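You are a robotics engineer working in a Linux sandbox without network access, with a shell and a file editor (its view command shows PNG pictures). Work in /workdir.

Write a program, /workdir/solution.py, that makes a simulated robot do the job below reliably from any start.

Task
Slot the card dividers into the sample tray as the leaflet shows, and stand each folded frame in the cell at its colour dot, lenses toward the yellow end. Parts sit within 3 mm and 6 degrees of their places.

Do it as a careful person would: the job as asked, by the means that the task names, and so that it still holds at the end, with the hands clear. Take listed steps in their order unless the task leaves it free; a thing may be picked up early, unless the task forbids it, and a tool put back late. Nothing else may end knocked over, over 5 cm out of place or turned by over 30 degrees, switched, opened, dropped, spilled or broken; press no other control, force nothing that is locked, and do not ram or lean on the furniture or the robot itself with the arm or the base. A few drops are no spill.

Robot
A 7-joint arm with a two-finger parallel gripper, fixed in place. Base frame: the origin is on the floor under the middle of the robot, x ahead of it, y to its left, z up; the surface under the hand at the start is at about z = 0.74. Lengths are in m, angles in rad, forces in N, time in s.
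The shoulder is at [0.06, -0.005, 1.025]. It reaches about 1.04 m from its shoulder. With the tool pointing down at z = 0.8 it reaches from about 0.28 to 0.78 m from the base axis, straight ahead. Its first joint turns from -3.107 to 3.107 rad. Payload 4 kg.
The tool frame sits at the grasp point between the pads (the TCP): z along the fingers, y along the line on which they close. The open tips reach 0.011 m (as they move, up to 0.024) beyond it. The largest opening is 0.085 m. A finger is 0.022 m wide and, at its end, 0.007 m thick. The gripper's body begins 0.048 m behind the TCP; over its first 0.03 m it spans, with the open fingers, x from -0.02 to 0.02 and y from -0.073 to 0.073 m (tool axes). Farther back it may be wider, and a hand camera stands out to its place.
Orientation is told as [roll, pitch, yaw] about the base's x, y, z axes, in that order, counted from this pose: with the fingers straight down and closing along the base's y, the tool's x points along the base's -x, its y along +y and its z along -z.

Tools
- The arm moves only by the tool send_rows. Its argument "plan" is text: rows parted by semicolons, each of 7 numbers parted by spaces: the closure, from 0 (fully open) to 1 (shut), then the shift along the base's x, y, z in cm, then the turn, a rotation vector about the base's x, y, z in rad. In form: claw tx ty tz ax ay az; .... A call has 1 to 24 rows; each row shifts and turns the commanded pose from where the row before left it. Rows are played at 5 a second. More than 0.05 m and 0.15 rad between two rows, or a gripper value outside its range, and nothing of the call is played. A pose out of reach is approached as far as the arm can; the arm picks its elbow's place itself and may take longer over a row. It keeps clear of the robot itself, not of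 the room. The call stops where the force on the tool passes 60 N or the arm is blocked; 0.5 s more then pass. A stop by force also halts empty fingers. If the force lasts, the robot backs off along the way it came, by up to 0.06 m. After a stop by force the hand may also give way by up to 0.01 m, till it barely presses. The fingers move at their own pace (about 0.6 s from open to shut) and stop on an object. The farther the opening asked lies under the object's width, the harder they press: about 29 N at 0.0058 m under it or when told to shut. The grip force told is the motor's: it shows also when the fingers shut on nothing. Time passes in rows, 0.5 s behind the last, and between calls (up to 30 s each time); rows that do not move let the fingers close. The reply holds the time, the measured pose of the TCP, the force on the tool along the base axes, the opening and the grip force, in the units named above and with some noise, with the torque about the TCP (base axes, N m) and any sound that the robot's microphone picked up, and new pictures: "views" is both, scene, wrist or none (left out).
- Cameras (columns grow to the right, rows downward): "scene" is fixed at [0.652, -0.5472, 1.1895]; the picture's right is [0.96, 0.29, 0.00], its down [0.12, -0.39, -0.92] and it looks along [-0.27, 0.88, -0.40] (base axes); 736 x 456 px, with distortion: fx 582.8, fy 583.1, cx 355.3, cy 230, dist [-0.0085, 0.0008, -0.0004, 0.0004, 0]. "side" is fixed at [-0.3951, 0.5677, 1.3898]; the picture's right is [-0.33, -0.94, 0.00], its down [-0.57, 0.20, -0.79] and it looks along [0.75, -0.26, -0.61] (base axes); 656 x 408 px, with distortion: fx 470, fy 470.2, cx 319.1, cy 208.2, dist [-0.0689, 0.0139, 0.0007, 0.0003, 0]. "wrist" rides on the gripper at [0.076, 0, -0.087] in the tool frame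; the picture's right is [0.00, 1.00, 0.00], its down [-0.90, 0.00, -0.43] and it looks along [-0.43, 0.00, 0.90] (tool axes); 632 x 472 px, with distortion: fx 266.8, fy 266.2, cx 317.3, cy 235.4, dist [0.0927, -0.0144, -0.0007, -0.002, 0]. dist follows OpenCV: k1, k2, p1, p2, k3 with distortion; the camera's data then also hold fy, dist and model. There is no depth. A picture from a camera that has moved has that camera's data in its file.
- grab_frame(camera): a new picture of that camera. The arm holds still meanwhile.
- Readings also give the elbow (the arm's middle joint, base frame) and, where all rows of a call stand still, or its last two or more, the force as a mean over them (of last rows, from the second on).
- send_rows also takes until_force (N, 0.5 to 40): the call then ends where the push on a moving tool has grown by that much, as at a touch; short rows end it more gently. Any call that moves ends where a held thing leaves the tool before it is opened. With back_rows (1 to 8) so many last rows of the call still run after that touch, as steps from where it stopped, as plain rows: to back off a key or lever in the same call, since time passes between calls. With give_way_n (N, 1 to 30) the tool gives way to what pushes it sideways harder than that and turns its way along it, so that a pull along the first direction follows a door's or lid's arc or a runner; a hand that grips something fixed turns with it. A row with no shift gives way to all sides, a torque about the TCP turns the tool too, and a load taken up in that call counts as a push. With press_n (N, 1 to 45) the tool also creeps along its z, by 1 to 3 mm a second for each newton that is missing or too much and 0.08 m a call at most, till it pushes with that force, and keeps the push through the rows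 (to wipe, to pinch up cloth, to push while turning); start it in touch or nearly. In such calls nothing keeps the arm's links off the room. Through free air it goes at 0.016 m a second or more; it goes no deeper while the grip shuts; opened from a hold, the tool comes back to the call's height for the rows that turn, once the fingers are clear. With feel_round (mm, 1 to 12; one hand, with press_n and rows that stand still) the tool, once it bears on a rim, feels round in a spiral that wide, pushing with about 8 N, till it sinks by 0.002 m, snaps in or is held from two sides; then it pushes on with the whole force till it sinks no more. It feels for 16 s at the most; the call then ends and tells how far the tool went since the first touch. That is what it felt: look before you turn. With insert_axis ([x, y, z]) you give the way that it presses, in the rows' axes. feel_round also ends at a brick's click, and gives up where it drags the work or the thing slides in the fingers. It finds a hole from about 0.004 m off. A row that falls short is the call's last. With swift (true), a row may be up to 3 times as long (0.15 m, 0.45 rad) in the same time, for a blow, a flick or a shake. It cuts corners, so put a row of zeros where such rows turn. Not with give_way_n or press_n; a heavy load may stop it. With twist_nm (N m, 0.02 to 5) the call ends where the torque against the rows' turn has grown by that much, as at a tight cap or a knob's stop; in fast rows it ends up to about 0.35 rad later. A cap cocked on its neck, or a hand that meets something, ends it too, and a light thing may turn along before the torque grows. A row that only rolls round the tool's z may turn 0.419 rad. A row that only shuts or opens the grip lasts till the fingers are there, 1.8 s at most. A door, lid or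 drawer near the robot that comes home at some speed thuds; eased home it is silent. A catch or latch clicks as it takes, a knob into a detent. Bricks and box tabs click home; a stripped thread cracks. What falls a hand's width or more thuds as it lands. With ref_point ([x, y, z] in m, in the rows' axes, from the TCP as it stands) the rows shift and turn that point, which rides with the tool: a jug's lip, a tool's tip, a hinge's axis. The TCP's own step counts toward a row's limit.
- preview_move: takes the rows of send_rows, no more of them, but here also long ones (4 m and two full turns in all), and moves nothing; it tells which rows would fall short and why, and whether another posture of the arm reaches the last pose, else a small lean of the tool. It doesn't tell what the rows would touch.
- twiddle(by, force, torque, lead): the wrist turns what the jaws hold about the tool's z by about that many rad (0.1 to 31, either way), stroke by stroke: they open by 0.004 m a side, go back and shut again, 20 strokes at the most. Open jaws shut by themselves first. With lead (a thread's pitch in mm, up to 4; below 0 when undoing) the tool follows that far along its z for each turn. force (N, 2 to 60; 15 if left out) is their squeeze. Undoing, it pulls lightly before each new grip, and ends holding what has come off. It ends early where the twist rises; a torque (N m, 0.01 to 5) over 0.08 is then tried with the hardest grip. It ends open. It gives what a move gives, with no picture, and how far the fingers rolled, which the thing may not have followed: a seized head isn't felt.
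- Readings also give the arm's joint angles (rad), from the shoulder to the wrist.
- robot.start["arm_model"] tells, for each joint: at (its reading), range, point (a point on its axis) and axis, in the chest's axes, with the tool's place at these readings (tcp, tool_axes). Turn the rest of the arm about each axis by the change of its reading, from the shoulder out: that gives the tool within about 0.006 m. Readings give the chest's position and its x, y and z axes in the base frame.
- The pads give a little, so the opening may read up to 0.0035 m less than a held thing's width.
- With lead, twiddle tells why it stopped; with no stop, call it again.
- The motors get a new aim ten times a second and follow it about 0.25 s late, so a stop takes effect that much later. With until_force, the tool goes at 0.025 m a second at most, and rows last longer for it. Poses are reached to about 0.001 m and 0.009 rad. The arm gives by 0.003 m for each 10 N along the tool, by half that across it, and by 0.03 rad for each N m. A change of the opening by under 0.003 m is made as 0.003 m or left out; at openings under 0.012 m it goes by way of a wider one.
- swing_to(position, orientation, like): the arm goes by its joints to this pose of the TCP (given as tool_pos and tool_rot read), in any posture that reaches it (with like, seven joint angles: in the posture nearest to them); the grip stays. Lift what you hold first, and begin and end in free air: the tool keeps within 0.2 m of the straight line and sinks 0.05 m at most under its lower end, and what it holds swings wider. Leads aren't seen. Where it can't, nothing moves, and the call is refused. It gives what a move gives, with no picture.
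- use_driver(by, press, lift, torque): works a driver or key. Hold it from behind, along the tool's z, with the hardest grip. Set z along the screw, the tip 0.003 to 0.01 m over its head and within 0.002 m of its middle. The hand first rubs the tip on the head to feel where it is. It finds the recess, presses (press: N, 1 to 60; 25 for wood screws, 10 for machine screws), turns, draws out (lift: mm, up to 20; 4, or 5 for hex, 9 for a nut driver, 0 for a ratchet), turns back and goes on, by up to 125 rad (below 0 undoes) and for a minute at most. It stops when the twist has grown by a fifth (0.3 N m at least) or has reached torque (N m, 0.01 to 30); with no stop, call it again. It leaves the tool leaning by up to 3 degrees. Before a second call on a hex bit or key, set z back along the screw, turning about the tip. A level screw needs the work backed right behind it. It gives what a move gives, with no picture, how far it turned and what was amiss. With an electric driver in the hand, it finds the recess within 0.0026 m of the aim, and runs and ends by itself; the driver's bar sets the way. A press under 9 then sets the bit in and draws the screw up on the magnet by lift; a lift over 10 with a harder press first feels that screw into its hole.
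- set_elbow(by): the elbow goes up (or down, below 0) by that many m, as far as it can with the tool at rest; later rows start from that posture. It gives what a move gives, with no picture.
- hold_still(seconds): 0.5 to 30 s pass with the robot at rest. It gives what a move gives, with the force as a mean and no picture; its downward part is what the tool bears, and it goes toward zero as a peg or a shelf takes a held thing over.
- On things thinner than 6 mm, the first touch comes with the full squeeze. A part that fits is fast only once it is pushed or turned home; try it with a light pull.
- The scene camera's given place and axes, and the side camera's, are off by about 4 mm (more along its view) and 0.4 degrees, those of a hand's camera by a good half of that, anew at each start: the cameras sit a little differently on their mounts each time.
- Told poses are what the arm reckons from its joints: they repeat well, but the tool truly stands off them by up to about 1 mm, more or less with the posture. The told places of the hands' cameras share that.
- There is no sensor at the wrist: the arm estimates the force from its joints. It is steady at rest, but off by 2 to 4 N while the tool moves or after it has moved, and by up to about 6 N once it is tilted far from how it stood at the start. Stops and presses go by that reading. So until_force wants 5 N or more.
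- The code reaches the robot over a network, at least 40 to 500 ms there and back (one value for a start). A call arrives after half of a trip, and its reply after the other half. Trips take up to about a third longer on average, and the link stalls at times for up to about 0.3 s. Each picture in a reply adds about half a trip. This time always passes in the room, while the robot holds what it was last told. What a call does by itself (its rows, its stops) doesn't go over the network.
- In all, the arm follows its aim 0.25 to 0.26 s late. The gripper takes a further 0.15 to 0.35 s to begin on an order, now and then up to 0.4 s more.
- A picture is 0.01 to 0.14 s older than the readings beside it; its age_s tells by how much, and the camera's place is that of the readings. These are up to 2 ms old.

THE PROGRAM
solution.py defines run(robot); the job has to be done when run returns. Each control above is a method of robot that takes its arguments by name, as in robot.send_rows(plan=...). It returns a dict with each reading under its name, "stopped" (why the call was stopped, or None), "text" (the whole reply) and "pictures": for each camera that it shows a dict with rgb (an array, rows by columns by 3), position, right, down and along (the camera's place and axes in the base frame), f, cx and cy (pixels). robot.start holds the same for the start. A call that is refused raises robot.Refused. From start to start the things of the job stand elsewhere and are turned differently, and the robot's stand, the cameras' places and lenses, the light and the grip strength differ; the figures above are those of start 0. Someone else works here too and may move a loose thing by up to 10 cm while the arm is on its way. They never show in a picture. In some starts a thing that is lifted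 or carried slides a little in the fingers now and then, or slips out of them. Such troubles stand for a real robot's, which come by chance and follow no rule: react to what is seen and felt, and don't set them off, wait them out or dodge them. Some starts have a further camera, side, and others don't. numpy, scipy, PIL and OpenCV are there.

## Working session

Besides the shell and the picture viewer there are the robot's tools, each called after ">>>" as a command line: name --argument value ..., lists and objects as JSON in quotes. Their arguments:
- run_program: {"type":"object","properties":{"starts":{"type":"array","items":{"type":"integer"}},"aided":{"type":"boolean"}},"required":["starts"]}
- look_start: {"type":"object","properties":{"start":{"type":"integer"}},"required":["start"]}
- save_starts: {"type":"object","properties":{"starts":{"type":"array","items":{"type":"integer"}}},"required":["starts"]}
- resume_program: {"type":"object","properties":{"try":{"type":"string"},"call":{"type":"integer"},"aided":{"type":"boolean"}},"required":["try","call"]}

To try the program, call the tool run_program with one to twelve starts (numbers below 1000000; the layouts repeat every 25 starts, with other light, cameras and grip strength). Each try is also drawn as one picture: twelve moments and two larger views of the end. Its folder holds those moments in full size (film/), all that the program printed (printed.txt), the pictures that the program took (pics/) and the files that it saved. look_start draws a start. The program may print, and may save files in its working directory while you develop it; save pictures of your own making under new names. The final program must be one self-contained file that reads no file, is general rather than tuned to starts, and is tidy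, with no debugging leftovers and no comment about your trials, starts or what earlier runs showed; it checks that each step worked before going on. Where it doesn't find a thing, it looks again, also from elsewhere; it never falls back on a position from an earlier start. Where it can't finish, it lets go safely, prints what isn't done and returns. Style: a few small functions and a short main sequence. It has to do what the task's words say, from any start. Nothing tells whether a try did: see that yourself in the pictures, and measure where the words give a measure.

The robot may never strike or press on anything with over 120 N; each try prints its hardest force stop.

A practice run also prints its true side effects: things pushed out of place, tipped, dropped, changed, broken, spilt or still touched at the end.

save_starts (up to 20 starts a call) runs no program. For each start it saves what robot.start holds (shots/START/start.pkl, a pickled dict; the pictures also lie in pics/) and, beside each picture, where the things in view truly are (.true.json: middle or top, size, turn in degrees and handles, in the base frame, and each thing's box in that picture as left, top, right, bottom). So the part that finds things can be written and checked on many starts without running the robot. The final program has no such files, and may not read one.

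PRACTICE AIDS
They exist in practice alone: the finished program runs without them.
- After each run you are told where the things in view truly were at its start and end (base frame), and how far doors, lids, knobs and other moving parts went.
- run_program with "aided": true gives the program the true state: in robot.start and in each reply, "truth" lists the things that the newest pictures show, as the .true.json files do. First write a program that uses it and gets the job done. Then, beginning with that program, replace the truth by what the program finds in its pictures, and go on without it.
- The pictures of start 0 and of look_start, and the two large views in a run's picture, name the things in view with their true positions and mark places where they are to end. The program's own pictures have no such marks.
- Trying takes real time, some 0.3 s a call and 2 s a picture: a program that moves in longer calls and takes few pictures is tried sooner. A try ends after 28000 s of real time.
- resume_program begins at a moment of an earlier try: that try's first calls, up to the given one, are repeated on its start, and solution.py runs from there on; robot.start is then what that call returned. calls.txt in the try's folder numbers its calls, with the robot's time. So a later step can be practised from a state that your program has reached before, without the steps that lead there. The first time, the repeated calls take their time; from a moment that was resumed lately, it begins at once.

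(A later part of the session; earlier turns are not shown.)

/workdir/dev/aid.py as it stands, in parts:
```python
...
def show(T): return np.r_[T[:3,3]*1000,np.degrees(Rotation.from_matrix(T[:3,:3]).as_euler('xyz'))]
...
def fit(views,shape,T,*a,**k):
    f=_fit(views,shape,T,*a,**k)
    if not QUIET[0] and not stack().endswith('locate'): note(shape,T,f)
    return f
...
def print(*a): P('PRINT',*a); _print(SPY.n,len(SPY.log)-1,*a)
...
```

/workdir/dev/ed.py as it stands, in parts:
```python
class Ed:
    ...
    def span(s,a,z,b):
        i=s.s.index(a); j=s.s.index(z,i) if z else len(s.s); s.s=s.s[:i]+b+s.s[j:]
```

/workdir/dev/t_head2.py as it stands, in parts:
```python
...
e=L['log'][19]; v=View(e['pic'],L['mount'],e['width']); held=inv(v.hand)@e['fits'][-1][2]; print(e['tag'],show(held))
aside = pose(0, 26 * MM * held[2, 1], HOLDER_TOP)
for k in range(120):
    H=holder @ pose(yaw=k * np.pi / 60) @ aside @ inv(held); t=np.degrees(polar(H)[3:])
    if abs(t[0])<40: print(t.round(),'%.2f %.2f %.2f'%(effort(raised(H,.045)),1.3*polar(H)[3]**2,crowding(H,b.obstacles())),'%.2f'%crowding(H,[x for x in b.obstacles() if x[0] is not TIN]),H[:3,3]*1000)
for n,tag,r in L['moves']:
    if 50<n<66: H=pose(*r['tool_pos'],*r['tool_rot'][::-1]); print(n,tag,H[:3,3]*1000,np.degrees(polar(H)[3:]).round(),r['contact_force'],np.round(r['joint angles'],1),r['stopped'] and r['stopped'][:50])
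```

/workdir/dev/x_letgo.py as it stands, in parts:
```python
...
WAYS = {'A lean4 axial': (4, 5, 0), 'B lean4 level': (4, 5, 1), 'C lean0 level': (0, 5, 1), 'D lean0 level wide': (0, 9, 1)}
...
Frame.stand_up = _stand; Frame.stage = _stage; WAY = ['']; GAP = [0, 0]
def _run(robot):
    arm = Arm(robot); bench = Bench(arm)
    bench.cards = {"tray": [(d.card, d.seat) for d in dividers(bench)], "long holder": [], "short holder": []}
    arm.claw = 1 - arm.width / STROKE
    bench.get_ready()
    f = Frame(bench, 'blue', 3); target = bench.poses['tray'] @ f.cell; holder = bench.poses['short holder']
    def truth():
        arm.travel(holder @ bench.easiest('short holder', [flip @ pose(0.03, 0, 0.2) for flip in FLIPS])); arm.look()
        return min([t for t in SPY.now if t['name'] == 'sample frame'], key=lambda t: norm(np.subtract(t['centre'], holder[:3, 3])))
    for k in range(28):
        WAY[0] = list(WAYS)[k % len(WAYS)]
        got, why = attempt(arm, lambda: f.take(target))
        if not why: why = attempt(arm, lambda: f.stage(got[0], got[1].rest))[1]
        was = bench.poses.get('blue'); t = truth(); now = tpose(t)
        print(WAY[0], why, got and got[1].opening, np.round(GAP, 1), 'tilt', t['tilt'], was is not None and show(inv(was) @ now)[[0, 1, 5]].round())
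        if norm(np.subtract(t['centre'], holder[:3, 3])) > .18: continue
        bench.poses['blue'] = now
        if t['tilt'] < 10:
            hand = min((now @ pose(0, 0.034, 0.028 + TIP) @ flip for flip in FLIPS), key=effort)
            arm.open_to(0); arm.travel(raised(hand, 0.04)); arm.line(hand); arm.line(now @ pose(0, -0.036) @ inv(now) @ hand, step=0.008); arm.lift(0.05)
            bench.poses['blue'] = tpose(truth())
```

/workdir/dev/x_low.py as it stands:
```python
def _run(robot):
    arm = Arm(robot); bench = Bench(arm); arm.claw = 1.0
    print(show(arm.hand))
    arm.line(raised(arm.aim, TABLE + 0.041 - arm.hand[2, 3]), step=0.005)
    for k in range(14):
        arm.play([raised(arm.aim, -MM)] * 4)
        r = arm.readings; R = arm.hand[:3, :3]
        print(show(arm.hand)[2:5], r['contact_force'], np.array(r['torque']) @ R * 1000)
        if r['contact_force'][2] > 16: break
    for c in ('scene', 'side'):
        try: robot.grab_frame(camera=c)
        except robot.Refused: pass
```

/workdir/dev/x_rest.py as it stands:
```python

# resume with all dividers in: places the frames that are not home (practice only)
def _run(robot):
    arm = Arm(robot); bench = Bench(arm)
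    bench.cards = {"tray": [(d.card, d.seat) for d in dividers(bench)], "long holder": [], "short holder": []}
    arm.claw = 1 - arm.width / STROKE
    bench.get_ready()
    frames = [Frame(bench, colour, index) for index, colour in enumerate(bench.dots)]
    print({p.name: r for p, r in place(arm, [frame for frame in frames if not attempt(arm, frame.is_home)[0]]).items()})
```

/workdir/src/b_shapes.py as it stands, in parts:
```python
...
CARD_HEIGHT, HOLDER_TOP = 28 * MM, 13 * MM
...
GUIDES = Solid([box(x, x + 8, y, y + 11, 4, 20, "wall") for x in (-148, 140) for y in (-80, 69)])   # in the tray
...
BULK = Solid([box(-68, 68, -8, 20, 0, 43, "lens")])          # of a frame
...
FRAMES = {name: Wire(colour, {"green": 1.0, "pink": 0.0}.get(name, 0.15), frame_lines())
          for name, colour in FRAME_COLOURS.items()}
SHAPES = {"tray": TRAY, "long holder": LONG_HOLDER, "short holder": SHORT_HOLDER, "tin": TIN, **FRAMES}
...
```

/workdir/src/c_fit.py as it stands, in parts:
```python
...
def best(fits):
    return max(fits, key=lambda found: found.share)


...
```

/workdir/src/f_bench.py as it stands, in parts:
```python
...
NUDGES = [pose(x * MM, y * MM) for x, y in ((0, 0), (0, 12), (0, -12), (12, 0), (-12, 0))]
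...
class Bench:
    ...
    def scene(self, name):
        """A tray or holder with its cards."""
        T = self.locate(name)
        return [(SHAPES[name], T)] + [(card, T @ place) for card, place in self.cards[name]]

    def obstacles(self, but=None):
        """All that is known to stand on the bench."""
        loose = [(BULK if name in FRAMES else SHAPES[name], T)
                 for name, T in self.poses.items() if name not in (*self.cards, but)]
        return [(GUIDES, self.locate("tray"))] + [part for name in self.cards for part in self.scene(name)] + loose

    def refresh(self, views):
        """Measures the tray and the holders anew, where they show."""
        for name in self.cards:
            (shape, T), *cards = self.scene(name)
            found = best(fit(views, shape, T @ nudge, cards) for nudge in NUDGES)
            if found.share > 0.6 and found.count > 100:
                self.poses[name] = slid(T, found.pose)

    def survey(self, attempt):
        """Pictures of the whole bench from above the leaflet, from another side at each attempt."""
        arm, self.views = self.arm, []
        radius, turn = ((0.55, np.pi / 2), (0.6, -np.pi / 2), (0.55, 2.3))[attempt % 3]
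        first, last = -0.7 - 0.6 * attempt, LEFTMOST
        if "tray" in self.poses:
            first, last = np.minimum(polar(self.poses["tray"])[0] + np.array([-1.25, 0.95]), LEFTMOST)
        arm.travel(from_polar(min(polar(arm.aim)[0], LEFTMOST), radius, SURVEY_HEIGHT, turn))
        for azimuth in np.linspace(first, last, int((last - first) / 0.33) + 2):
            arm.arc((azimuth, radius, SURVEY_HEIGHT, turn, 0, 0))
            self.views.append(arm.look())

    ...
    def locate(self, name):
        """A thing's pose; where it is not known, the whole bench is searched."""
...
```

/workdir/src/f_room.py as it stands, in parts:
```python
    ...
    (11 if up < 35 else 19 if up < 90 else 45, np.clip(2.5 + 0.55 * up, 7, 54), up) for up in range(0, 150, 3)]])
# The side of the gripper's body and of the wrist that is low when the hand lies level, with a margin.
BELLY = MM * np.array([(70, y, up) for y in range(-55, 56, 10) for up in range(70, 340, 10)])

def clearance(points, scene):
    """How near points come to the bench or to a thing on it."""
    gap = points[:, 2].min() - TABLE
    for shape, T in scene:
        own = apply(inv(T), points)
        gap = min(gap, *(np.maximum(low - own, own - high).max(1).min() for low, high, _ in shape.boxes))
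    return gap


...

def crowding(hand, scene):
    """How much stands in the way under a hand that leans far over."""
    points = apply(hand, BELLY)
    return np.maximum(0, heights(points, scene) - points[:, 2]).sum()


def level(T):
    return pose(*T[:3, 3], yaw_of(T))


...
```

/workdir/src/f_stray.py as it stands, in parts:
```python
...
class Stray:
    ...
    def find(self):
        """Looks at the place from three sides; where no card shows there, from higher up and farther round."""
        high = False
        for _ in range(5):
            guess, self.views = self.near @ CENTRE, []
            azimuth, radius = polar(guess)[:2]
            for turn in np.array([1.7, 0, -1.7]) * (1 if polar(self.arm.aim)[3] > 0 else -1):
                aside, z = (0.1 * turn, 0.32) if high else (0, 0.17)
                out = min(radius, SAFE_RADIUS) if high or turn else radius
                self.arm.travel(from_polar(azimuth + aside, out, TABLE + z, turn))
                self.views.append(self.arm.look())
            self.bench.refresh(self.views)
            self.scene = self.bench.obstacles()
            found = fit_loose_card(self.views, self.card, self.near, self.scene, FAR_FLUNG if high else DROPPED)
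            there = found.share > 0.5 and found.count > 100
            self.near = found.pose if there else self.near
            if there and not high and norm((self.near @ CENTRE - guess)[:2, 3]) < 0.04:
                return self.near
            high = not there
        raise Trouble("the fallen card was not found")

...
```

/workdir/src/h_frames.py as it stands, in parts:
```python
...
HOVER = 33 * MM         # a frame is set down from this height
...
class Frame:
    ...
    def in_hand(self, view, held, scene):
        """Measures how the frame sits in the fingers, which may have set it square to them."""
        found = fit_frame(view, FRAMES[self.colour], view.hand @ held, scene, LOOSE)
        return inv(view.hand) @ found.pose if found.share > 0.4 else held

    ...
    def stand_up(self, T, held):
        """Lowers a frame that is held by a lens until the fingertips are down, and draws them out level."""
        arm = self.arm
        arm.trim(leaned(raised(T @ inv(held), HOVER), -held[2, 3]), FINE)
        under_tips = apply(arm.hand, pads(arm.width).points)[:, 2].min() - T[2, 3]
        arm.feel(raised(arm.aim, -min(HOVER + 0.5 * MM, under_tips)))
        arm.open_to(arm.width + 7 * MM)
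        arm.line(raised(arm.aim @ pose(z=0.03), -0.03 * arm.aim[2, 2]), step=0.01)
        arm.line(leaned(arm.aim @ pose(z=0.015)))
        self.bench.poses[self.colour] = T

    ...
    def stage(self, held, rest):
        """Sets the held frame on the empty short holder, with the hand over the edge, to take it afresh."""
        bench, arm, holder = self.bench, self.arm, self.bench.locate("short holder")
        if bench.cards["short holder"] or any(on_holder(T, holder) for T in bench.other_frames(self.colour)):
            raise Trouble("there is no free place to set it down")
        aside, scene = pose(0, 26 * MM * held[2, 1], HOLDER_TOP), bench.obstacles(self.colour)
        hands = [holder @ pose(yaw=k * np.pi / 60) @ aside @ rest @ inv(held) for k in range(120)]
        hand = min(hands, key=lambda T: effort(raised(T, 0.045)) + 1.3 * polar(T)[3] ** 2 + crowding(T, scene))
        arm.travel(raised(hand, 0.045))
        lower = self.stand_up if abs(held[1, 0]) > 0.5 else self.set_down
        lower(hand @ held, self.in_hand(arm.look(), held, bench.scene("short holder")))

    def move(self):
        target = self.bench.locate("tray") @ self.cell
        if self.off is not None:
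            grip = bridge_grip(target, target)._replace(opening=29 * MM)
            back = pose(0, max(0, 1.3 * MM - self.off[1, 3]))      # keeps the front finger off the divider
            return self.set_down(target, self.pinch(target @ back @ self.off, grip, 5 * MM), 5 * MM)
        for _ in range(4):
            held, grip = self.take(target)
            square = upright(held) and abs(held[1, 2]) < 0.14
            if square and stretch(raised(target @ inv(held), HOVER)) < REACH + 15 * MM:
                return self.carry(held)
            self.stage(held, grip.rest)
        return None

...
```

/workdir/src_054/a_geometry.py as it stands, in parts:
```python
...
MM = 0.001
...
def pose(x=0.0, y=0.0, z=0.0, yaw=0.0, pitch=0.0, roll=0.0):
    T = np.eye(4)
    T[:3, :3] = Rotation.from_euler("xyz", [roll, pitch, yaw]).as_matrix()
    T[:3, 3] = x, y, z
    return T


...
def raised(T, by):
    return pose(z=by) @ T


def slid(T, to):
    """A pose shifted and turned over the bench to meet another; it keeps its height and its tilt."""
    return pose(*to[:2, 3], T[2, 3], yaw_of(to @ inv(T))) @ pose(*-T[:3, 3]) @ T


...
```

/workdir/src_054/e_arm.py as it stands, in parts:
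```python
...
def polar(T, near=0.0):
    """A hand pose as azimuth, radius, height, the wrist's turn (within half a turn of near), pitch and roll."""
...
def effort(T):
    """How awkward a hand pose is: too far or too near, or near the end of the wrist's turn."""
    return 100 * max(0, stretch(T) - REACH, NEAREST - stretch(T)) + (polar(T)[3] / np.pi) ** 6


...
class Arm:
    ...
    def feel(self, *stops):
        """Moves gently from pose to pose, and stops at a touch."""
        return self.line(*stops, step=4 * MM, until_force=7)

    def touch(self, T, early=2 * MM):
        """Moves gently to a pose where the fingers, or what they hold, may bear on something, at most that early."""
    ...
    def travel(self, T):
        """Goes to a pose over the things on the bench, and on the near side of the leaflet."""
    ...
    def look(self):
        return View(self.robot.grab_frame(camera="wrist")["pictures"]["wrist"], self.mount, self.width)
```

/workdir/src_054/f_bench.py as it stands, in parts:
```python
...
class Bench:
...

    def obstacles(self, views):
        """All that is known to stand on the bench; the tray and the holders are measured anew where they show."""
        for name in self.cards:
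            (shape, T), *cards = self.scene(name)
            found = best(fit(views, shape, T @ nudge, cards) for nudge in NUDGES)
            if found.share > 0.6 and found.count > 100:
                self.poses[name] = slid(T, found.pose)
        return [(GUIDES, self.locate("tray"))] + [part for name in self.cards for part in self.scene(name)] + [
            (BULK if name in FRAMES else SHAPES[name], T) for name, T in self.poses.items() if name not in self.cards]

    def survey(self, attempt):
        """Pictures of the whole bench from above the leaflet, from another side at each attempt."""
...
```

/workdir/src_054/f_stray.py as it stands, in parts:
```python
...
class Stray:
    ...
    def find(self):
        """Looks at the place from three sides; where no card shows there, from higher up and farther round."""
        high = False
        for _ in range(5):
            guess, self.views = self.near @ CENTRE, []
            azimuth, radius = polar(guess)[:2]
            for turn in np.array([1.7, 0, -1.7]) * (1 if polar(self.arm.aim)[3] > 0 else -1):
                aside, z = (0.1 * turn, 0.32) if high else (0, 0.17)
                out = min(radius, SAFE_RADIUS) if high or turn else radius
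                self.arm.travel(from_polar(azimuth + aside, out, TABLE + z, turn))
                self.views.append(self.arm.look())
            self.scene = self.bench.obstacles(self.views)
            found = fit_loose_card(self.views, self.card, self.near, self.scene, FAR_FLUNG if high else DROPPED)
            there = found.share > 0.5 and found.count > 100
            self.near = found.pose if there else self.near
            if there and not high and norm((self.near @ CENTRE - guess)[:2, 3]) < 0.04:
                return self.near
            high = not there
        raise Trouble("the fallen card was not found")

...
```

```bash
cd /workdir/dev && python3 - <<'E'
from ed import Ed
with Ed('src/f_room.py') as r:
    r.span("# The side of the gripper's body","\n\ndef clearance",'')
    r.span('def crowding(','def level(','')
with Ed('src/f_bench.py') as r:
    r.span('    def obstacles(self, but=None):','    def survey(', '''    def obstacles(self, views):
        """All that is known to stand on the bench; the tray and the holders are measured anew where they show."""
        for name in self.cards:
            (shape, T), *cards = self.scene(name)
            found = best(fit(views, shape, T @ nudge, cards) for nudge in NUDGES)
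            if found.share > 0.6 and found.count > 100:
                self.poses[name] = slid(T, found.pose)
        return [(GUIDES, self.locate("tray"))] + [part for name in self.cards for part in self.scene(name)] + [
            (BULK if name in FRAMES else SHAPES[name], T) for name, T in self.poses.items() if name not in self.cards]

''')
with Ed('src/f_stray.py') as r:
    r('''            self.bench.refresh(self.views)
            self.scene = self.bench.obstacles()
''','''            self.scene = self.bench.obstacles(self.views)
''')
with Ed('src/h_frames.py') as r:
    r.span("        aside, scene = pose(0, 26","\n    def move(self):",'''        aside = pose(0, 26 * MM * held[2, 1], HOLDER_TOP)
        places = [holder @ pose(yaw=k * np.pi / 60) @ aside @ rest for k in range(120)]
        T = min(places, key=lambda T: effort(raised(T @ inv(held), 0.045)) + abs(polar(T @ inv(held))[3]))
        arm.travel(raised(T @ inv(held), 0.045))
        lower = self.stand_up if abs(held[1, 0]) > 0.5 else self.set_down
        lower(T, self.in_hand(arm.look(), held, bench.scene("short holder")))
''')
    r("        arm.feel(raised(arm.aim, -min(HOVER + 0.5 * MM, under_tips)))\n","        arm.touch(raised(arm.aim, -min(HOVER + 0.5 * MM, under_tips)), 5 * MM)\n")
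E
cd .. && diff -r src_054 src | grep -c '^[<>]'; diff src_054/f_room.py src/f_room.py; diff src_054/f_stray.py src/f_stray.py
python3 - <<'E'
s=open('/workdir/dev/x_letgo.py').read()
i=s.index('def _run')
s='''# practice: stands a fallen frame up again and again
'''+s[i:]
s=s.replace("        WAY[0] = list(WAYS)[k % len(WAYS)]\n","").replace("range(28)","range(14)").replace("print(WAY[0], why, got and got[1].opening, np.round(GAP, 1), 'tilt'","print('TRY', why, got and got[1].opening, 'tilt'")
s=s.replace("        if norm(np.subtract(t['centre']","        if why and 'not found' in why: break\n        if norm(np.subtract(t['centre']")
open('/workdir/dev/x_again.py','w').write(s); print(s)
E
python3 dev/build.py src/z_main.py dev/aid.py dev/x_again.py
```

```text
128
# practice: stands a fallen frame up again and again
def _run(robot):
    arm = Arm(robot); bench = Bench(arm)
    bench.cards = {"tray": [(d.card, d.seat) for d in dividers(bench)], "long holder": [], "short holder": []}
    arm.claw = 1 - arm.width / STROKE
    bench.get_ready()
    f = Frame(bench, 'blue', 3); target = bench.poses['tray'] @ f.cell; holder = bench.poses['short holder']
    def truth():
        arm.travel(holder @ bench.easiest('short holder', [flip @ pose(0.03, 0, 0.2) for flip in FLIPS])); arm.look()
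        return min([t for t in SPY.now if t['name'] == 'sample frame'], key=lambda t: norm(np.subtract(t['centre'], holder[:3, 3])))
    for k in range(14):
        got, why = attempt(arm, lambda: f.take(target))
        if not why: why = attempt(arm, lambda: f.stage(got[0], got[1].rest))[1]
        was = bench.poses.get('blue'); t = truth(); now = tpose(t)
        print('TRY', why, got and got[1].opening, 'tilt', t['tilt'], was is not None and show(inv(was) @ now)[[0, 1, 5]].round())
        if why and 'not found' in why: break
        if norm(np.subtract(t['centre'], holder[:3, 3])) > .18: continue
        bench.poses['blue'] = now
        if t['tilt'] < 10:
            hand = min((now @ pose(0, 0.034, 0.028 + TIP) @ flip for flip in FLIPS), key=effort)
            arm.open_to(0); arm.travel(raised(hand, 0.04)); arm.line(hand); arm.line(now @ pose(0, -0.036) @ inv(now) @ hand, step=0.008); arm.lift(0.05)
            bench.poses['blue'] = tpose(truth())
```

>>> resume_program --try "019_start15" --call 327 --aided true

```text
start 15: the program ran to its end; ended at 1315 s after 417 calls; force stops 0; side effects: none; picture: runs/069_start15/film.png
truly, at the start (base frame, m): sample tray middle [0.459, 0.345, 0.75], turned -46.0 degrees; long card divider middle [0.269, 0.252, 0.758], turned -49.0 degrees; long card divider middle [0.298, 0.277, 0.758], turned -49.0 degrees; short card divider middle [0.223, 0.667, 0.758], turned 26.0 degrees; short card divider middle [0.239, 0.635, 0.758], turned 26.0 degrees; short card divider middle [0.255, 0.602, 0.758], turned 26.0 degrees; short card divider middle [0.27, 0.57, 0.758], turned 26.0 degrees; short card divider middle [0.286, 0.537, 0.758], turned 26.0 degrees; sample frame middle [0.621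, 0.241, 0.761], turned 40.0 degrees; sample frame middle [0.517, 0.117, 0.761], turned -147.0 degrees; sample frame middle [0.808, 0.116, 0.761], turned 90.0 degrees; sample frame middle [0.667, 0.003, 0.761], turned -73.0 degrees; sample frame middle [0.688, 0.357, 0.761], turned 104.0 degrees; sample frame middle [0.576, 0.064, 0.761], turned -142.0 degrees; steel test ball middle [0.146, 0.425, 0.752], turned -77.0 degrees; odds tin middle [0.146, 0.425, 0.749], turned -77.0 degrees
truly, at the end (base frame, m): sample tray middle [0.459, 0.344, 0.75], turned -46.0 degrees; long card divider middle [0.52, 0.398, 0.758], turned 134.0 degrees; long card divider middle [0.414, 0.294, 0.758], turned 134.0 degrees; short card divider middle [0.536, 0.275, 0.758], turned 44.0 degrees; short card divider middle [0.502, 0.311, 0.758], turned 44.0 degrees; short card divider middle [0.467, 0.346, 0.758], turned 44.0 degrees; short card divider middle [0.432, 0.381, 0.758], turned 44.0 degrees; short card divider middle [0.398, 0.417, 0.758], turned 44.0 degrees; sample frame middle [0.638, 0.218, 0.747], turned 42.0 degrees; sample frame middle [0.521, 0.115, 0.761], turned -136.0 degrees; sample frame middle [0.829, 0.11, 0.747], turned 100.0 degrees; sample frame middle [0.231, 0.608, 0.76], turned 74.0 degrees; sample frame middle [0.705, 0.361, 0.747], turned 95.0 degrees; sample frame middle [0.563, 0.087, 0.747], turned -143.0 degrees; left temple middle [0.234, 0.604, 0.775], turned to 8.0 degrees (shut 8.0, open 90.0); right temple middle [0.236, 0.61, 0.765], turned to -0.0 degrees (shut 0.0, open 90.0)
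truly, parts that move: left temple turns from 8 (shut) to 90 (open) degrees: 8 at the start, 8 to 8.1 on the way, 8 at the end; right temple turns from 0 (shut) to 90 (open) degrees: -0 at the start, -0 to 0.7 on the way, -0 at the end; left temple turns from 8 (shut) to 90 (open) degrees: 8 at the start, 8 to 8 on the way, 8 at the end; left temple turns from 8 (shut) to 90 (open) degrees: 8.1 at the start, 8.1 to 8.1 on the way, 8.1 at the end; left temple turns from 8 (shut) to 90 (open) degrees: 8 at the start, 8 to 8 on the way, 8 at the end; left temple turns from 8 (shut) to 90 (open) degrees: 8 at the start, 8 to 8 on the way, 8 at the end
19 7 SEARCH get_ready/locate 9 ['blue', 'black', 'brown', 'pink']
25 10 SEARCH get_ready 9 ['blue', 'black', 'brown', 'pink']
41 13 STAGE blue frame
53 15 TRY None 0.063 tilt 0 [-3. -2.  0.]
70 18 STAGE blue frame
79 20 TRY None 0.016 tilt 90 [-0.  0.  0.]
90 22 STAGE blue frame
102 24 TRY None 0.063 tilt 90 [  4. -20.   0.]
123 33 SEARCH take/locate 8 ['black', 'brown', 'pink']
138 36 STAGE blue frame
150 38 TRY None 0.063 tilt 0 [ 0. -7.  0.]
168 41 STAGE blue frame
180 43 TRY None 0.063 tilt 0 [2. 3. 1.]
198 46 STAGE blue frame
210 48 TRY None 0.016 tilt 90 [-0.  0.  0.]
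222 50 STAGE blue frame
235 52 TRY None 0.063 tilt 0 [3. 4. 2.]
253 55 STAGE blue frame
263 57 TRY None 0.016 tilt 90 [-1.  0.  0.]
275 58 TROUBLE take/pinch/lift it slipped out of the fingers
279 59 TRY it slipped out of the fingers None tilt 90 [ 4.  0. -0.]
292 61 STAGE blue frame
303 63 TRY None 0.063 tilt 90 [  9. -16.   5.]
324 72 SEARCH take/locate 8 ['black', 'brown', 'pink']
339 75 STAGE blue frame
350 77 TRY None 0.063 tilt 0 [-1. -7. -1.]
363 79 TROUBLE take/pinch/touch something was in the way
366 80 TRY something was in the way None tilt 90 [-0.  0. -0.]
377 82 STAGE blue frame
389 84 TRY None 0.063 tilt 0 [3. 4. 1.]
407 87 STAGE blue frame
417 89 TRY None 0.016 tilt 90 [0. 0. 0.]
TILTED sample frame [0.638, 0.218, 0.747] 42.0 90 [0.74, 0.753]
TILTED sample frame [0.829, 0.11, 0.747] 100.0 90 [0.74, 0.753]
TILTED sample frame [0.231, 0.608, 0.76] 74.0 90 [0.753, 0.766]
TILTED sample frame [0.705, 0.361, 0.747] 95.0 90 [0.74, 0.753]
TILTED sample frame [0.563, 0.087, 0.747] -143.0 90 [0.74, 0.753]
again [] dots True pics 90 calls 417 time 1314.4
```

```bash
cd /workdir && diff -r src_054 src | cut -c1-140; python3 dev/build.py src/z_main.py dev/aid.py dev/x_rest.py; sed -n 312,322p runs/055_start326/calls.txt | cut -c1-120
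```

```text
diff -r src_054/b_shapes.py src/b_shapes.py
19a20
> FOLD = np.radians(8)    # of a frame's outer temple
128c129
<     for side, fold in ((1, np.radians(8)), (-1, 0)):
---
>     for side, fold in ((1, FOLD), (-1, 0)):
170a172,173
> FACE_UP = pose(0, -21.3 * MM, 16.3 * MM, roll=-np.pi / 2) @ pose(yaw=FOLD)
> FALLEN = FACE_DOWN, FACE_UP
171a175,189
> 
> 
> def lenses_up(T):
>     return T[2, 1] < -0.65
> 
> 
> def other_face(T):
>     """The pose of a fallen frame that has the same outline from above, but lies on its other face."""
>     now, then = FALLEN[::-1] if lenses_up(T) else FALLEN
>     return T @ inv(now) @ FLIPS[1] @ then
> 
> 
> def apart(T, others):
>     """Tells whether a frame's pose is another place than those of other frames."""
>     return all(norm(((T - other) @ pose(z=21 * MM))[:3, 3]) > 18 * MM for other in others)
diff -r src_054/c_fit.py src/c_fit.py
120c120,121
< LYING_ANYWHERE = np.array([55, 1, 55, 10, 2000, 10]) * MM
---
> STANDING_ANYWHERE = np.array([45, 45, 1, 10, 10, 2000]) * MM
> LYING_ANYWHERE = np.array([45, 1, 45, 10, 2000, 10]) * MM
diff -r src_054/d_spot.py src/d_spot.py
123,129c123,125
< def spot_frames(plan, scene):
<     """The pose that fits best for each colour of frame that stands or lies on the bench."""
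<     poses, shares = {}, dict.fromkeys(FRAMES, 0.33)
<     guesses = list(plan.matches(wire_pattern(FRAMES["black"].points), FRAMES["black"], 10, 0.25))
<     guesses += [T @ flip @ FACE_DOWN for T in plan.matches(lens_pattern(), FOOTPRINT, 8, 0.3) for flip in FLIPS]
<     for T in guesses:
<         views = plan.nearest(T)
---
> def identify(views, T, scene):
>     """How well a frame fits near a guess, its colour and its pose; the colour is read anew where it fits."""
>     for _ in range(2):
132,133c128,141
<         if found.share > shares[colour]:
<             poses[colour], shares[colour] = slid(T, found.pose), found.share
---
>         T = slid(T, found.pose)
>         if found.share < 0.25:
>             break
>     return min(found.share, found.ends), colour, T
> 
> 
> def spot_frames(plan, scene):
>     """The pose that fits best for each colour of frame that stands or lies on the bench."""
>     poses, guesses = {}, list(plan.matches(wire_pattern(FRAMES["black"].points), FRAMES["black"], 10, 0.25))
>     for T in plan.matches(lens_pattern(), FOOTPRINT, 8, 0.3):
>         guesses += [T @ flip @ rest for flip in FLIPS for rest in FALLEN]
>     for share, colour, T in sorted((identify(plan.nearest(T), T, scene) for T in guesses), key=lambda f: -f[0]):
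>         if share > 0.33 and apart(T, poses.values()):
>             poses.setdefault(colour, T)
diff -r src_054/f_bench.py src/f_bench.py
6a7,10
> # Where a frame may land off the bench: on what, how far along that, and at what height standing and lying.
> PERCHES = [("short holder", 0, HOLDER_TOP, HOLDER_TOP)] + [
>     ("tray", x * PITCH, FLOOR, FLOOR + CARD_HEIGHT) for x in (2, 0, -2)]
> 
63a68,70
>     def other_frames(self, colour):
>         return [T for name, T in self.poses.items() if name in FRAMES and name != colour]
> 
65,72c72,82
<         """Searches the newest survey for a frame that has fallen on the short holder or on the dividers."""
<         for name, top in (("short holder", HOLDER_TOP), ("tray", FLOOR + CARD_HEIGHT)):
<             if name in self.poses:
<                 T = raised(self.poses[name], top) @ FACE_DOWN
<                 view = min(self.views, key=lambda view: norm(view.eye - T[:3, 3]))
<                 found = fit_frame(view, FRAMES[colour], T, self.scene(name), LYING_ANYWHERE, 4000)
<                 if found.share > 0.5:
<                     self.poses[colour] = slid(T, found.pose)
---
>         """Looks for a frame that has fallen on the short holder, into a cell or on the dividers."""
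>         for name, x, floor, top in PERCHES:
>             view = self.visit(name, self.easiest(name, [pose(x) @ flip @ pose(0.03, 0, 0.17) for flip in FLIPS]))
>             guesses, most = [(pose(x, 0, floor, -np.pi / 2), STANDING_ANYWHERE)], 0
>             for guess, spread in guesses + [(pose(x, 0, top) @ rest, LYING_ANYWHERE) for rest in FALLEN]:
>                 T = self.poses[name] @ guess
>                 found = fit_frame(view, FRAMES[colour], T, self.scene(name), spread, 4000)
>                 if found.share > max(0.45, most) and found.count > 120 and apart(found.pose, self.other_frames(colour)):
>                     self.poses[colour], most = slid(T, found.pose), found.share
>             if most:
>                 return
80,81c90,91
<             if found.share < 0.42 and upright(T):
<                 T = T @ TOPPLED
---
>             if found.share < 0.42:
>                 T = T @ TOPPLED if upright(T) else other_face(T)
diff -r src_054/h_frames.py src/h_frames.py
26,27c26,33
<     """For a fallen frame: across a lens, leaning so that it can be set upright; out of reach, by both temples."""
<     hand = pose(-34.6 * MM, -7 * MM, 20.5 * MM, np.pi / 2, np.radians(74)) @ pose(11 * MM, 0, 18.3 * MM)
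---
>     """For a fallen frame: along a lens, leaning so that it can be set upright; out of reach, by what lies on top."""
>     if lenses_up(T):
>         tips = pose(-35.3 * MM, 1.8 * MM, 19 * MM, np.radians(-98), np.radians(66))
>         other = Grip(pose(-34.6 * MM, 4 * MM, 21.3 * MM, roll=np.pi / 2) @ pose(z=20 * MM), 53 * MM, FACE_UP)
>     else:
>         tips = pose(-34.6 * MM, -7 * MM, 20.5 * MM, np.pi / 2, np.radians(74))
>         other = Grip(MIDDLE @ pose(roll=-np.pi / 2) @ pose(z=TIP - 3 * MM), 16 * MM, FACE_DOWN)
>     hand = tips @ pose(11 * MM, 0, 18.3 * MM)
30,31c36,37
<     hands = [MIDDLE @ pose(roll=-np.pi / 2) @ pose(z=TIP - 3 * MM) @ flip for flip in FLIPS]
<     return Grip(inv(T) @ leaned(min((T @ hand for hand in hands), key=effort), TIP - 8 * MM), 16 * MM, FACE_DOWN)
---
>     hand = min((T @ other.pose @ flip for flip in FLIPS), key=effort)
>     return other._replace(pose=inv(T) @ leaned(hand, TIP - 8 * MM))
67c73
<             if bench.measure(self.colour, arm.look()) and upright(bench.poses[self.colour]) == upright(T):
---
>             if bench.measure(self.colour, arm.look()) and bench.poses[self.colour][2, :3] @ T[2, :3] > 0.9:
73,78c79,93
<         """Lowers the held frame from a height until it rests, and lets go; held by a lens, it lands rims first."""
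<         by_lens = abs(held[1, 0]) > 0.5
<         lean = pose(roll=np.radians(4) * by_lens)
<         self.arm.trim(leaned(raised(T @ lean @ inv(held), height), -held[2, 3]), FINE)
<         self.arm.touch(raised(self.arm.aim, -height - 1 * MM), 20 * MM)    # landing on one end, it is pushed level
<         self.arm.release(5 * MM if by_lens else 4 * MM)
---
>         """Lowers the held frame from a height until it rests, and lets go; landing on one end, it is pushed level."""
>         self.arm.trim(leaned(raised(T @ inv(held), height), -held[2, 3]), FINE)
>         self.arm.touch(raised(self.arm.aim, -height - 1 * MM), 20 * MM)
>         self.arm.release(4 * MM)
>         self.bench.poses[self.colour] = T
> 
>     def stand_up(self, T, held):
>         """Lowers a frame that is held by a lens until the fingertips are down, and draws them out level."""
>         arm = self.arm
>         arm.trim(leaned(raised(T @ inv(held), HOVER), -held[2, 3]), FINE)
>         under_tips = apply(arm.hand, pads(arm.width).points)[:, 2].min() - T[2, 3]
>         arm.touch(raised(arm.aim, -min(HOVER + 0.5 * MM, under_tips)), 5 * MM)
>         arm.open_to(arm.width + 7 * MM)
>         arm.line(raised(arm.aim @ pose(z=0.03), -0.03 * arm.aim[2, 2]), step=0.01)
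>         arm.line(leaned(arm.aim @ pose(z=0.015)))
90,91c105
<         others = [T for colour, T in bench.poses.items() if colour in FRAMES and colour != self.colour]
<         if bench.cards["short holder"] or any(on_holder(T, holder) for T in others):
---
>         if bench.cards["short holder"] or any(on_holder(T, holder) for T in bench.other_frames(self.colour)):
93c107,108
<         places = [holder @ pose(z=HOLDER_TOP, yaw=k * np.pi / 60) @ pose(0, 25 * MM) @ rest for k in range(120)]
---
>         aside = pose(0, 26 * MM * held[2, 1], HOLDER_TOP)
>         places = [holder @ pose(yaw=k * np.pi / 60) @ aside @ rest for k in range(120)]
96c111,112
<         self.set_down(T, self.in_hand(arm.look(), held, bench.scene("short holder")))
---
>         lower = self.stand_up if abs(held[1, 0]) > 0.5 else self.set_down
>         lower(T, self.in_hand(arm.look(), held, bench.scene("short holder")))
121c137,138
<         self.off = inv(target) @ slid(target, found.pose)
---
>         bench.poses[self.colour] = slid(target, found.pose)
>         self.off = inv(target) @ bench.poses[self.colour]
312 573.3 s send_rows
313 574.4 s send_rows
314 575.8 s send_rows
315 577.0 s send_rows
316 581.0 s send_rows
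317 581.4 s grab_frame
318 586.4 s send_rows
319 586.7 s grab_frame
320 594.2 s send_rows
321 595.6 s send_rows
322 595.9 s grab_frame
```

>>> resume_program --try "055_start326" --call 318 --aided true

```text
start 326: the program ran to its end; ended at 1033 s after 155 calls; force stops 0; side effects: none; picture: runs/070_start326/film.png
truly, at the start (base frame, m): sample tray middle [0.499, 0.384, 0.75], turned -58.0 degrees; long card divider middle [0.298, 0.269, 0.758], turned -39.0 degrees; long card divider middle [0.322, 0.299, 0.758], turned -39.0 degrees; short card divider middle [0.215, 0.669, 0.758], turned 79.0 degrees; short card divider middle [0.25, 0.662, 0.758], turned 79.0 degrees; short card divider middle [0.285, 0.655, 0.758], turned 79.0 degrees; short card divider middle [0.32, 0.648, 0.758], turned 79.0 degrees; short card divider middle [0.356, 0.64, 0.758], turned 79.0 degrees; sample frame middle [0.713, 0.211, 0.761], turned -137.0 degrees; sample frame middle [0.533, 0.103, 0.761], turned 53.0 degrees; sample frame middle [0.823, 0.147, 0.761], turned 117.0 degrees; sample frame middle [0.767, 0.07, 0.761], turned -29.0 degrees; sample frame middle [0.687, 0.271, 0.761], turned 34.0 degrees; sample frame middle [0.619, 0.075, 0.761], turned -130.0 degrees; left temple middle [0.519, 0.109, 0.766], turned to 8.0 degrees (shut 8.0, open 90.0); right temple middle [0.531, 0.109, 0.766], turned to 0.0 degrees (shut 0.0, open 90.0)
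truly, at the end (base frame, m): sample tray middle [0.5, 0.384, 0.75], turned -58.0 degrees; long card divider middle [0.57, 0.424, 0.758], turned -58.0 degrees; long card divider middle [0.444, 0.346, 0.758], turned -58.0 degrees; short card divider middle [0.559, 0.301, 0.758], turned 32.0 degrees; short card divider middle [0.533, 0.342, 0.758], turned 32.0 degrees; short card divider middle [0.506, 0.385, 0.758], turned 32.0 degrees; short card divider middle [0.481, 0.427, 0.758], turned 32.0 degrees; short card divider middle [0.455, 0.469, 0.758], turned 32.0 degrees; sample frame middle [0.437, 0.497, 0.765], turned -148.0 degrees; sample frame middle [0.464, 0.454, 0.765], turned -148.0 degrees; sample frame middle [0.491, 0.413, 0.765], turned -149.0 degrees; sample frame middle [0.516, 0.371, 0.765], turned -148.0 degrees; sample frame middle [0.542, 0.328, 0.765], turned -148.0 degrees; sample frame middle [0.569, 0.285, 0.765], turned -146.0 degrees; left temple middle [0.474, 0.443, 0.77], turned to 8.0 degrees (shut 8.0, open 90.0); right temple middle [0.49, 0.407, 0.77], turned to 0.0 degrees (shut 0.0, open 90.0)
truly, parts that move: left temple turns from 8 (shut) to 90 (open) degrees: 8 at the start, 8 to 8 on the way, 8 at the end; right temple turns from 0 (shut) to 90 (open) degrees: 0 at the start, 0 to 0 on the way, 0 at the end; left temple turns from 8 (shut) to 90 (open) degrees: 8 at the start, 8 to 8 on the way, 8 at the end; left temple turns from 8 (shut) to 90 (open) degrees: 8 at the start, 8 to 8 on the way, 8 at the end; right temple turns from 0 (shut) to 90 (open) degrees: 0 at the start, 0 to 0 on the way, 0 at the end; right temple turns from 0 (shut) to 90 (open) degrees: 0 at the start, 0 to 0 on the way, 0 at the end
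19 7 SEARCH get_ready/locate 5 ['red']
25 10 SEARCH get_ready 4 []
58 25 SEARCH take/locate 4 []
85 37 SEARCH take/locate 4 []
111 49 SEARCH take/locate 5 ['red']
123 51 STAGE red frame
155 56 {}
again [] dots True pics 57 calls 155 time 1032.4
```

```bash
cd /workdir/dev && sed -n 120,165p ../src/d_spot.py; grep -n "take red\|SPOT" ../runs/070_start326/log.txt | cut -c1-330; cat t_spot3.py
```

```text
    return norm(colour - 0.75 * hue_space(list(FRAME_COLOURS.values())) - 0.25 * plain, axis=1)


def identify(views, T, scene):
    """How well a frame fits near a guess, its colour and its pose; the colour is read anew where it fits."""
    for _ in range(2):
        colour = list(FRAMES)[colour_misfit(views, T).argmin()]
        found = fit(views, FRAMES[colour], T, scene, leeway(T), (4, 3, 2))
        T = slid(T, found.pose)
        if found.share < 0.25:
            break
    return min(found.share, found.ends), colour, T


def spot_frames(plan, scene):
    """The pose that fits best for each colour of frame that stands or lies on the bench."""
    poses, guesses = {}, list(plan.matches(wire_pattern(FRAMES["black"].points), FRAMES["black"], 10, 0.25))
    for T in plan.matches(lens_pattern(), FOOTPRINT, 8, 0.3):
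        guesses += [T @ flip @ rest for flip in FLIPS for rest in FALLEN]
    for share, colour, T in sorted((identify(plan.nearest(T), T, scene) for T in guesses), key=lambda f: -f[0]):
        if share > 0.33 and apart(T, poses.values()):
            poses.setdefault(colour, T)
    return poses


def spot(views):
    """The poses of the tray, the holders and the frames in pictures of the bench."""
    plan, poses = Plan(views), {}
    for name, pattern in PATTERNS.items():
        for T in plan.matches(pattern, SHAPES[name], 1, 0.78):
            poses[name] = slid(T, fit(plan.nearest(T), SHAPES[name], T, reaches=(5, 3, 2)).pose)
            plan.free &= plan.beside(SHAPES[name], T)
    return poses | spot_frames(plan, [(SHAPES[name], T) for name, T in poses.items()])


def read_dots(view, tray):
    """The colours of the tray's dots, from its yellow end on."""
    def colours(points):
        blot = np.array([[x, y, 0] for x in (-2, 0, 2) for y in (-2, 0, 2)]) * MM
        return np.median(sample(view.rgb, view.project(apply(tray, points[:, None] + blot))), axis=1)

    if not view.shows(view.project(apply(tray, TRAY.dots)), 8).all():
        raise Trouble("the tray's dots did not all show")
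    seen = colours(TRAY.dots) / colours(TRAY.dots - np.sign(TRAY.dots) * [15 * MM, 0, 0]) * PAINT["label"][0]
    unlike = norm(hue_space(seen)[:, None] - hue_space(list(DOT_COLOURS.values())), axis=2)
    return [list(DOT_COLOURS)[k] for k in linear_sum_assignment(unlike ** 2)[1]]
1:19 7 SPOT {'tray': [507, 383, 740, 0, 0, -58], 'long holder': [308, 283, 740, 0, 0, 140], 'short holder': [285, 653, 740, 0, 0, 78], 'tin': [128, 498, 740, 0, 0, -138], 'red': [497, 79, 746, 89, 0, 80]}
6:25 10 SPOT {'tray': [507, 384, 740, 0, 0, -58], 'long holder': [308, 283, 740, 0, 0, 140], 'short holder': [285, 654, 740, 0, 0, -101], 'tin': [128, 498, 740, 0, 0, -137]}
35:58 25 SPOT {'tray': [507, 384, 740, 0, 0, -58], 'long holder': [308, 283, 740, 0, 0, 140], 'short holder': [285, 654, 740, 0, 0, -101], 'tin': [128, 498, 740, 0, 0, -138]}
57:85 37 SPOT {'tray': [508, 385, 740, 0, 0, -58], 'long holder': [309, 284, 740, 0, 0, 140], 'short holder': [286, 655, 740, 0, 0, -101], 'tin': [129, 499, 740, 0, 0, -138]}
79:111 49 SPOT {'tray': [507, 384, 740, 0, 0, -58], 'long holder': [309, 282, 740, 0, 0, 140], 'short holder': [286, 654, 740, 0, 0, -101], 'tin': [129, 498, 740, 0, 0, -138], 'red': [497, 78, 746, 89, 0, 80]}
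81:114 50 take red 0.67 0.69 290 d [ 0.55  0.63  1.1  -0.92 -0.11  0.3 ] true -0.1 -0.6 -0.8 yaw -0.3 tilt 90
90:136 53 take red 0.83 0.78 319 d [-1.01 -1.5  -0.   -0.11 -0.02  1.41] true 0.2 1.3 0.0 yaw 0.1 tilt 0
from lib import *
import time
from multiprocessing import Pool
def surveys(r):
    try: L=pickle.load(open(r+'/log.pkl','rb'))
    except Exception: return []
    out=[]; cur=[]; last=None
    for i,e in enumerate(L['log']):
        if e.get('tag','').endswith('survey') and 'pic' in e:
            az=polar(View(dict(e['pic'],rgb=np.zeros((4,4,3),np.uint8)),MOUNT,e['width']).hand)[0]
            if cur and az<last: out.append(cur); cur=[]
            cur.append(i); last=az
        elif cur: out.append(cur); cur=[]
    if cur: out.append(cur)
    return [(r,c) for c in out if len(c)>3]
def rest_of(t):
    h=t['foot_top_z'][1]-t['foot_top_z'][0]
    return 'S' if t['tilt']<20 else 'D' if h<.016 and t['foot_top_z'][0]<.7445 else 'U'
def one(job):
    r,idx=job; cv2.setNumThreads(1)
    L=pickle.load(open(r+'/log.pkl','rb')); E=[L['log'][i] for i in idx]
    views=[View(dict(e['pic'],rgb=cv2.imdecode(e['pic']['rgb'],1)),L['mount'] if idx[0] else MOUNT,e['width']) for e in E]
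    TT={tuple(np.round(t['centre'],2)):t for e in E for t in e.get('truth') or [] if t['name']=='sample frame'}
    TT=list(TT.values())
    if not TT: return None
    t0=time.time(); P=spot(views); out=[]; used=[]
    for c in FRAMES:
        if c in P:
            T=P[c]; mid=apply(T,np.array([0,0,.021])); t=min(TT,key=lambda t:norm(mid[:2]-t['centre'][:2])); d=norm(mid[:2]-t['centre'][:2])
            kind='S' if upright(T) else 'U' if lenses_up(T) else 'D'
            if d>.012: out.append('FALSE %s %s %s'%(c,kind,(mid*1000).round()))
            else:
                used.append(t)
                if kind!='S' or rest_of(t)!='S': out.append('%s %s%s %.0f @%s'%(c,kind,rest_of(t),d*1000,int(t['centre'][0]*1000)))
    for t in TT:
        if t['foot_top_z'][0]<.742 and not any(norm(np.subtract(t['centre'],u['centre']))<.01 for u in used): out.append('MISS %s %s'%(rest_of(t),t['centre']))
    return '%s %d n=%d t %.0f %s'%(r[14:],idx[0],len(used),time.time()-t0,'; '.join(out))
if __name__=='__main__':
    R=sorted(sum([glob.glob(f'/workdir/runs/{a}*') for a in sys.argv[1:]],[]))
    J=sum([surveys(r) for r in R],[]); print(len(J))
    for o in Pool(2).imap(one,J):
        if o: print(o,flush=True)
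```

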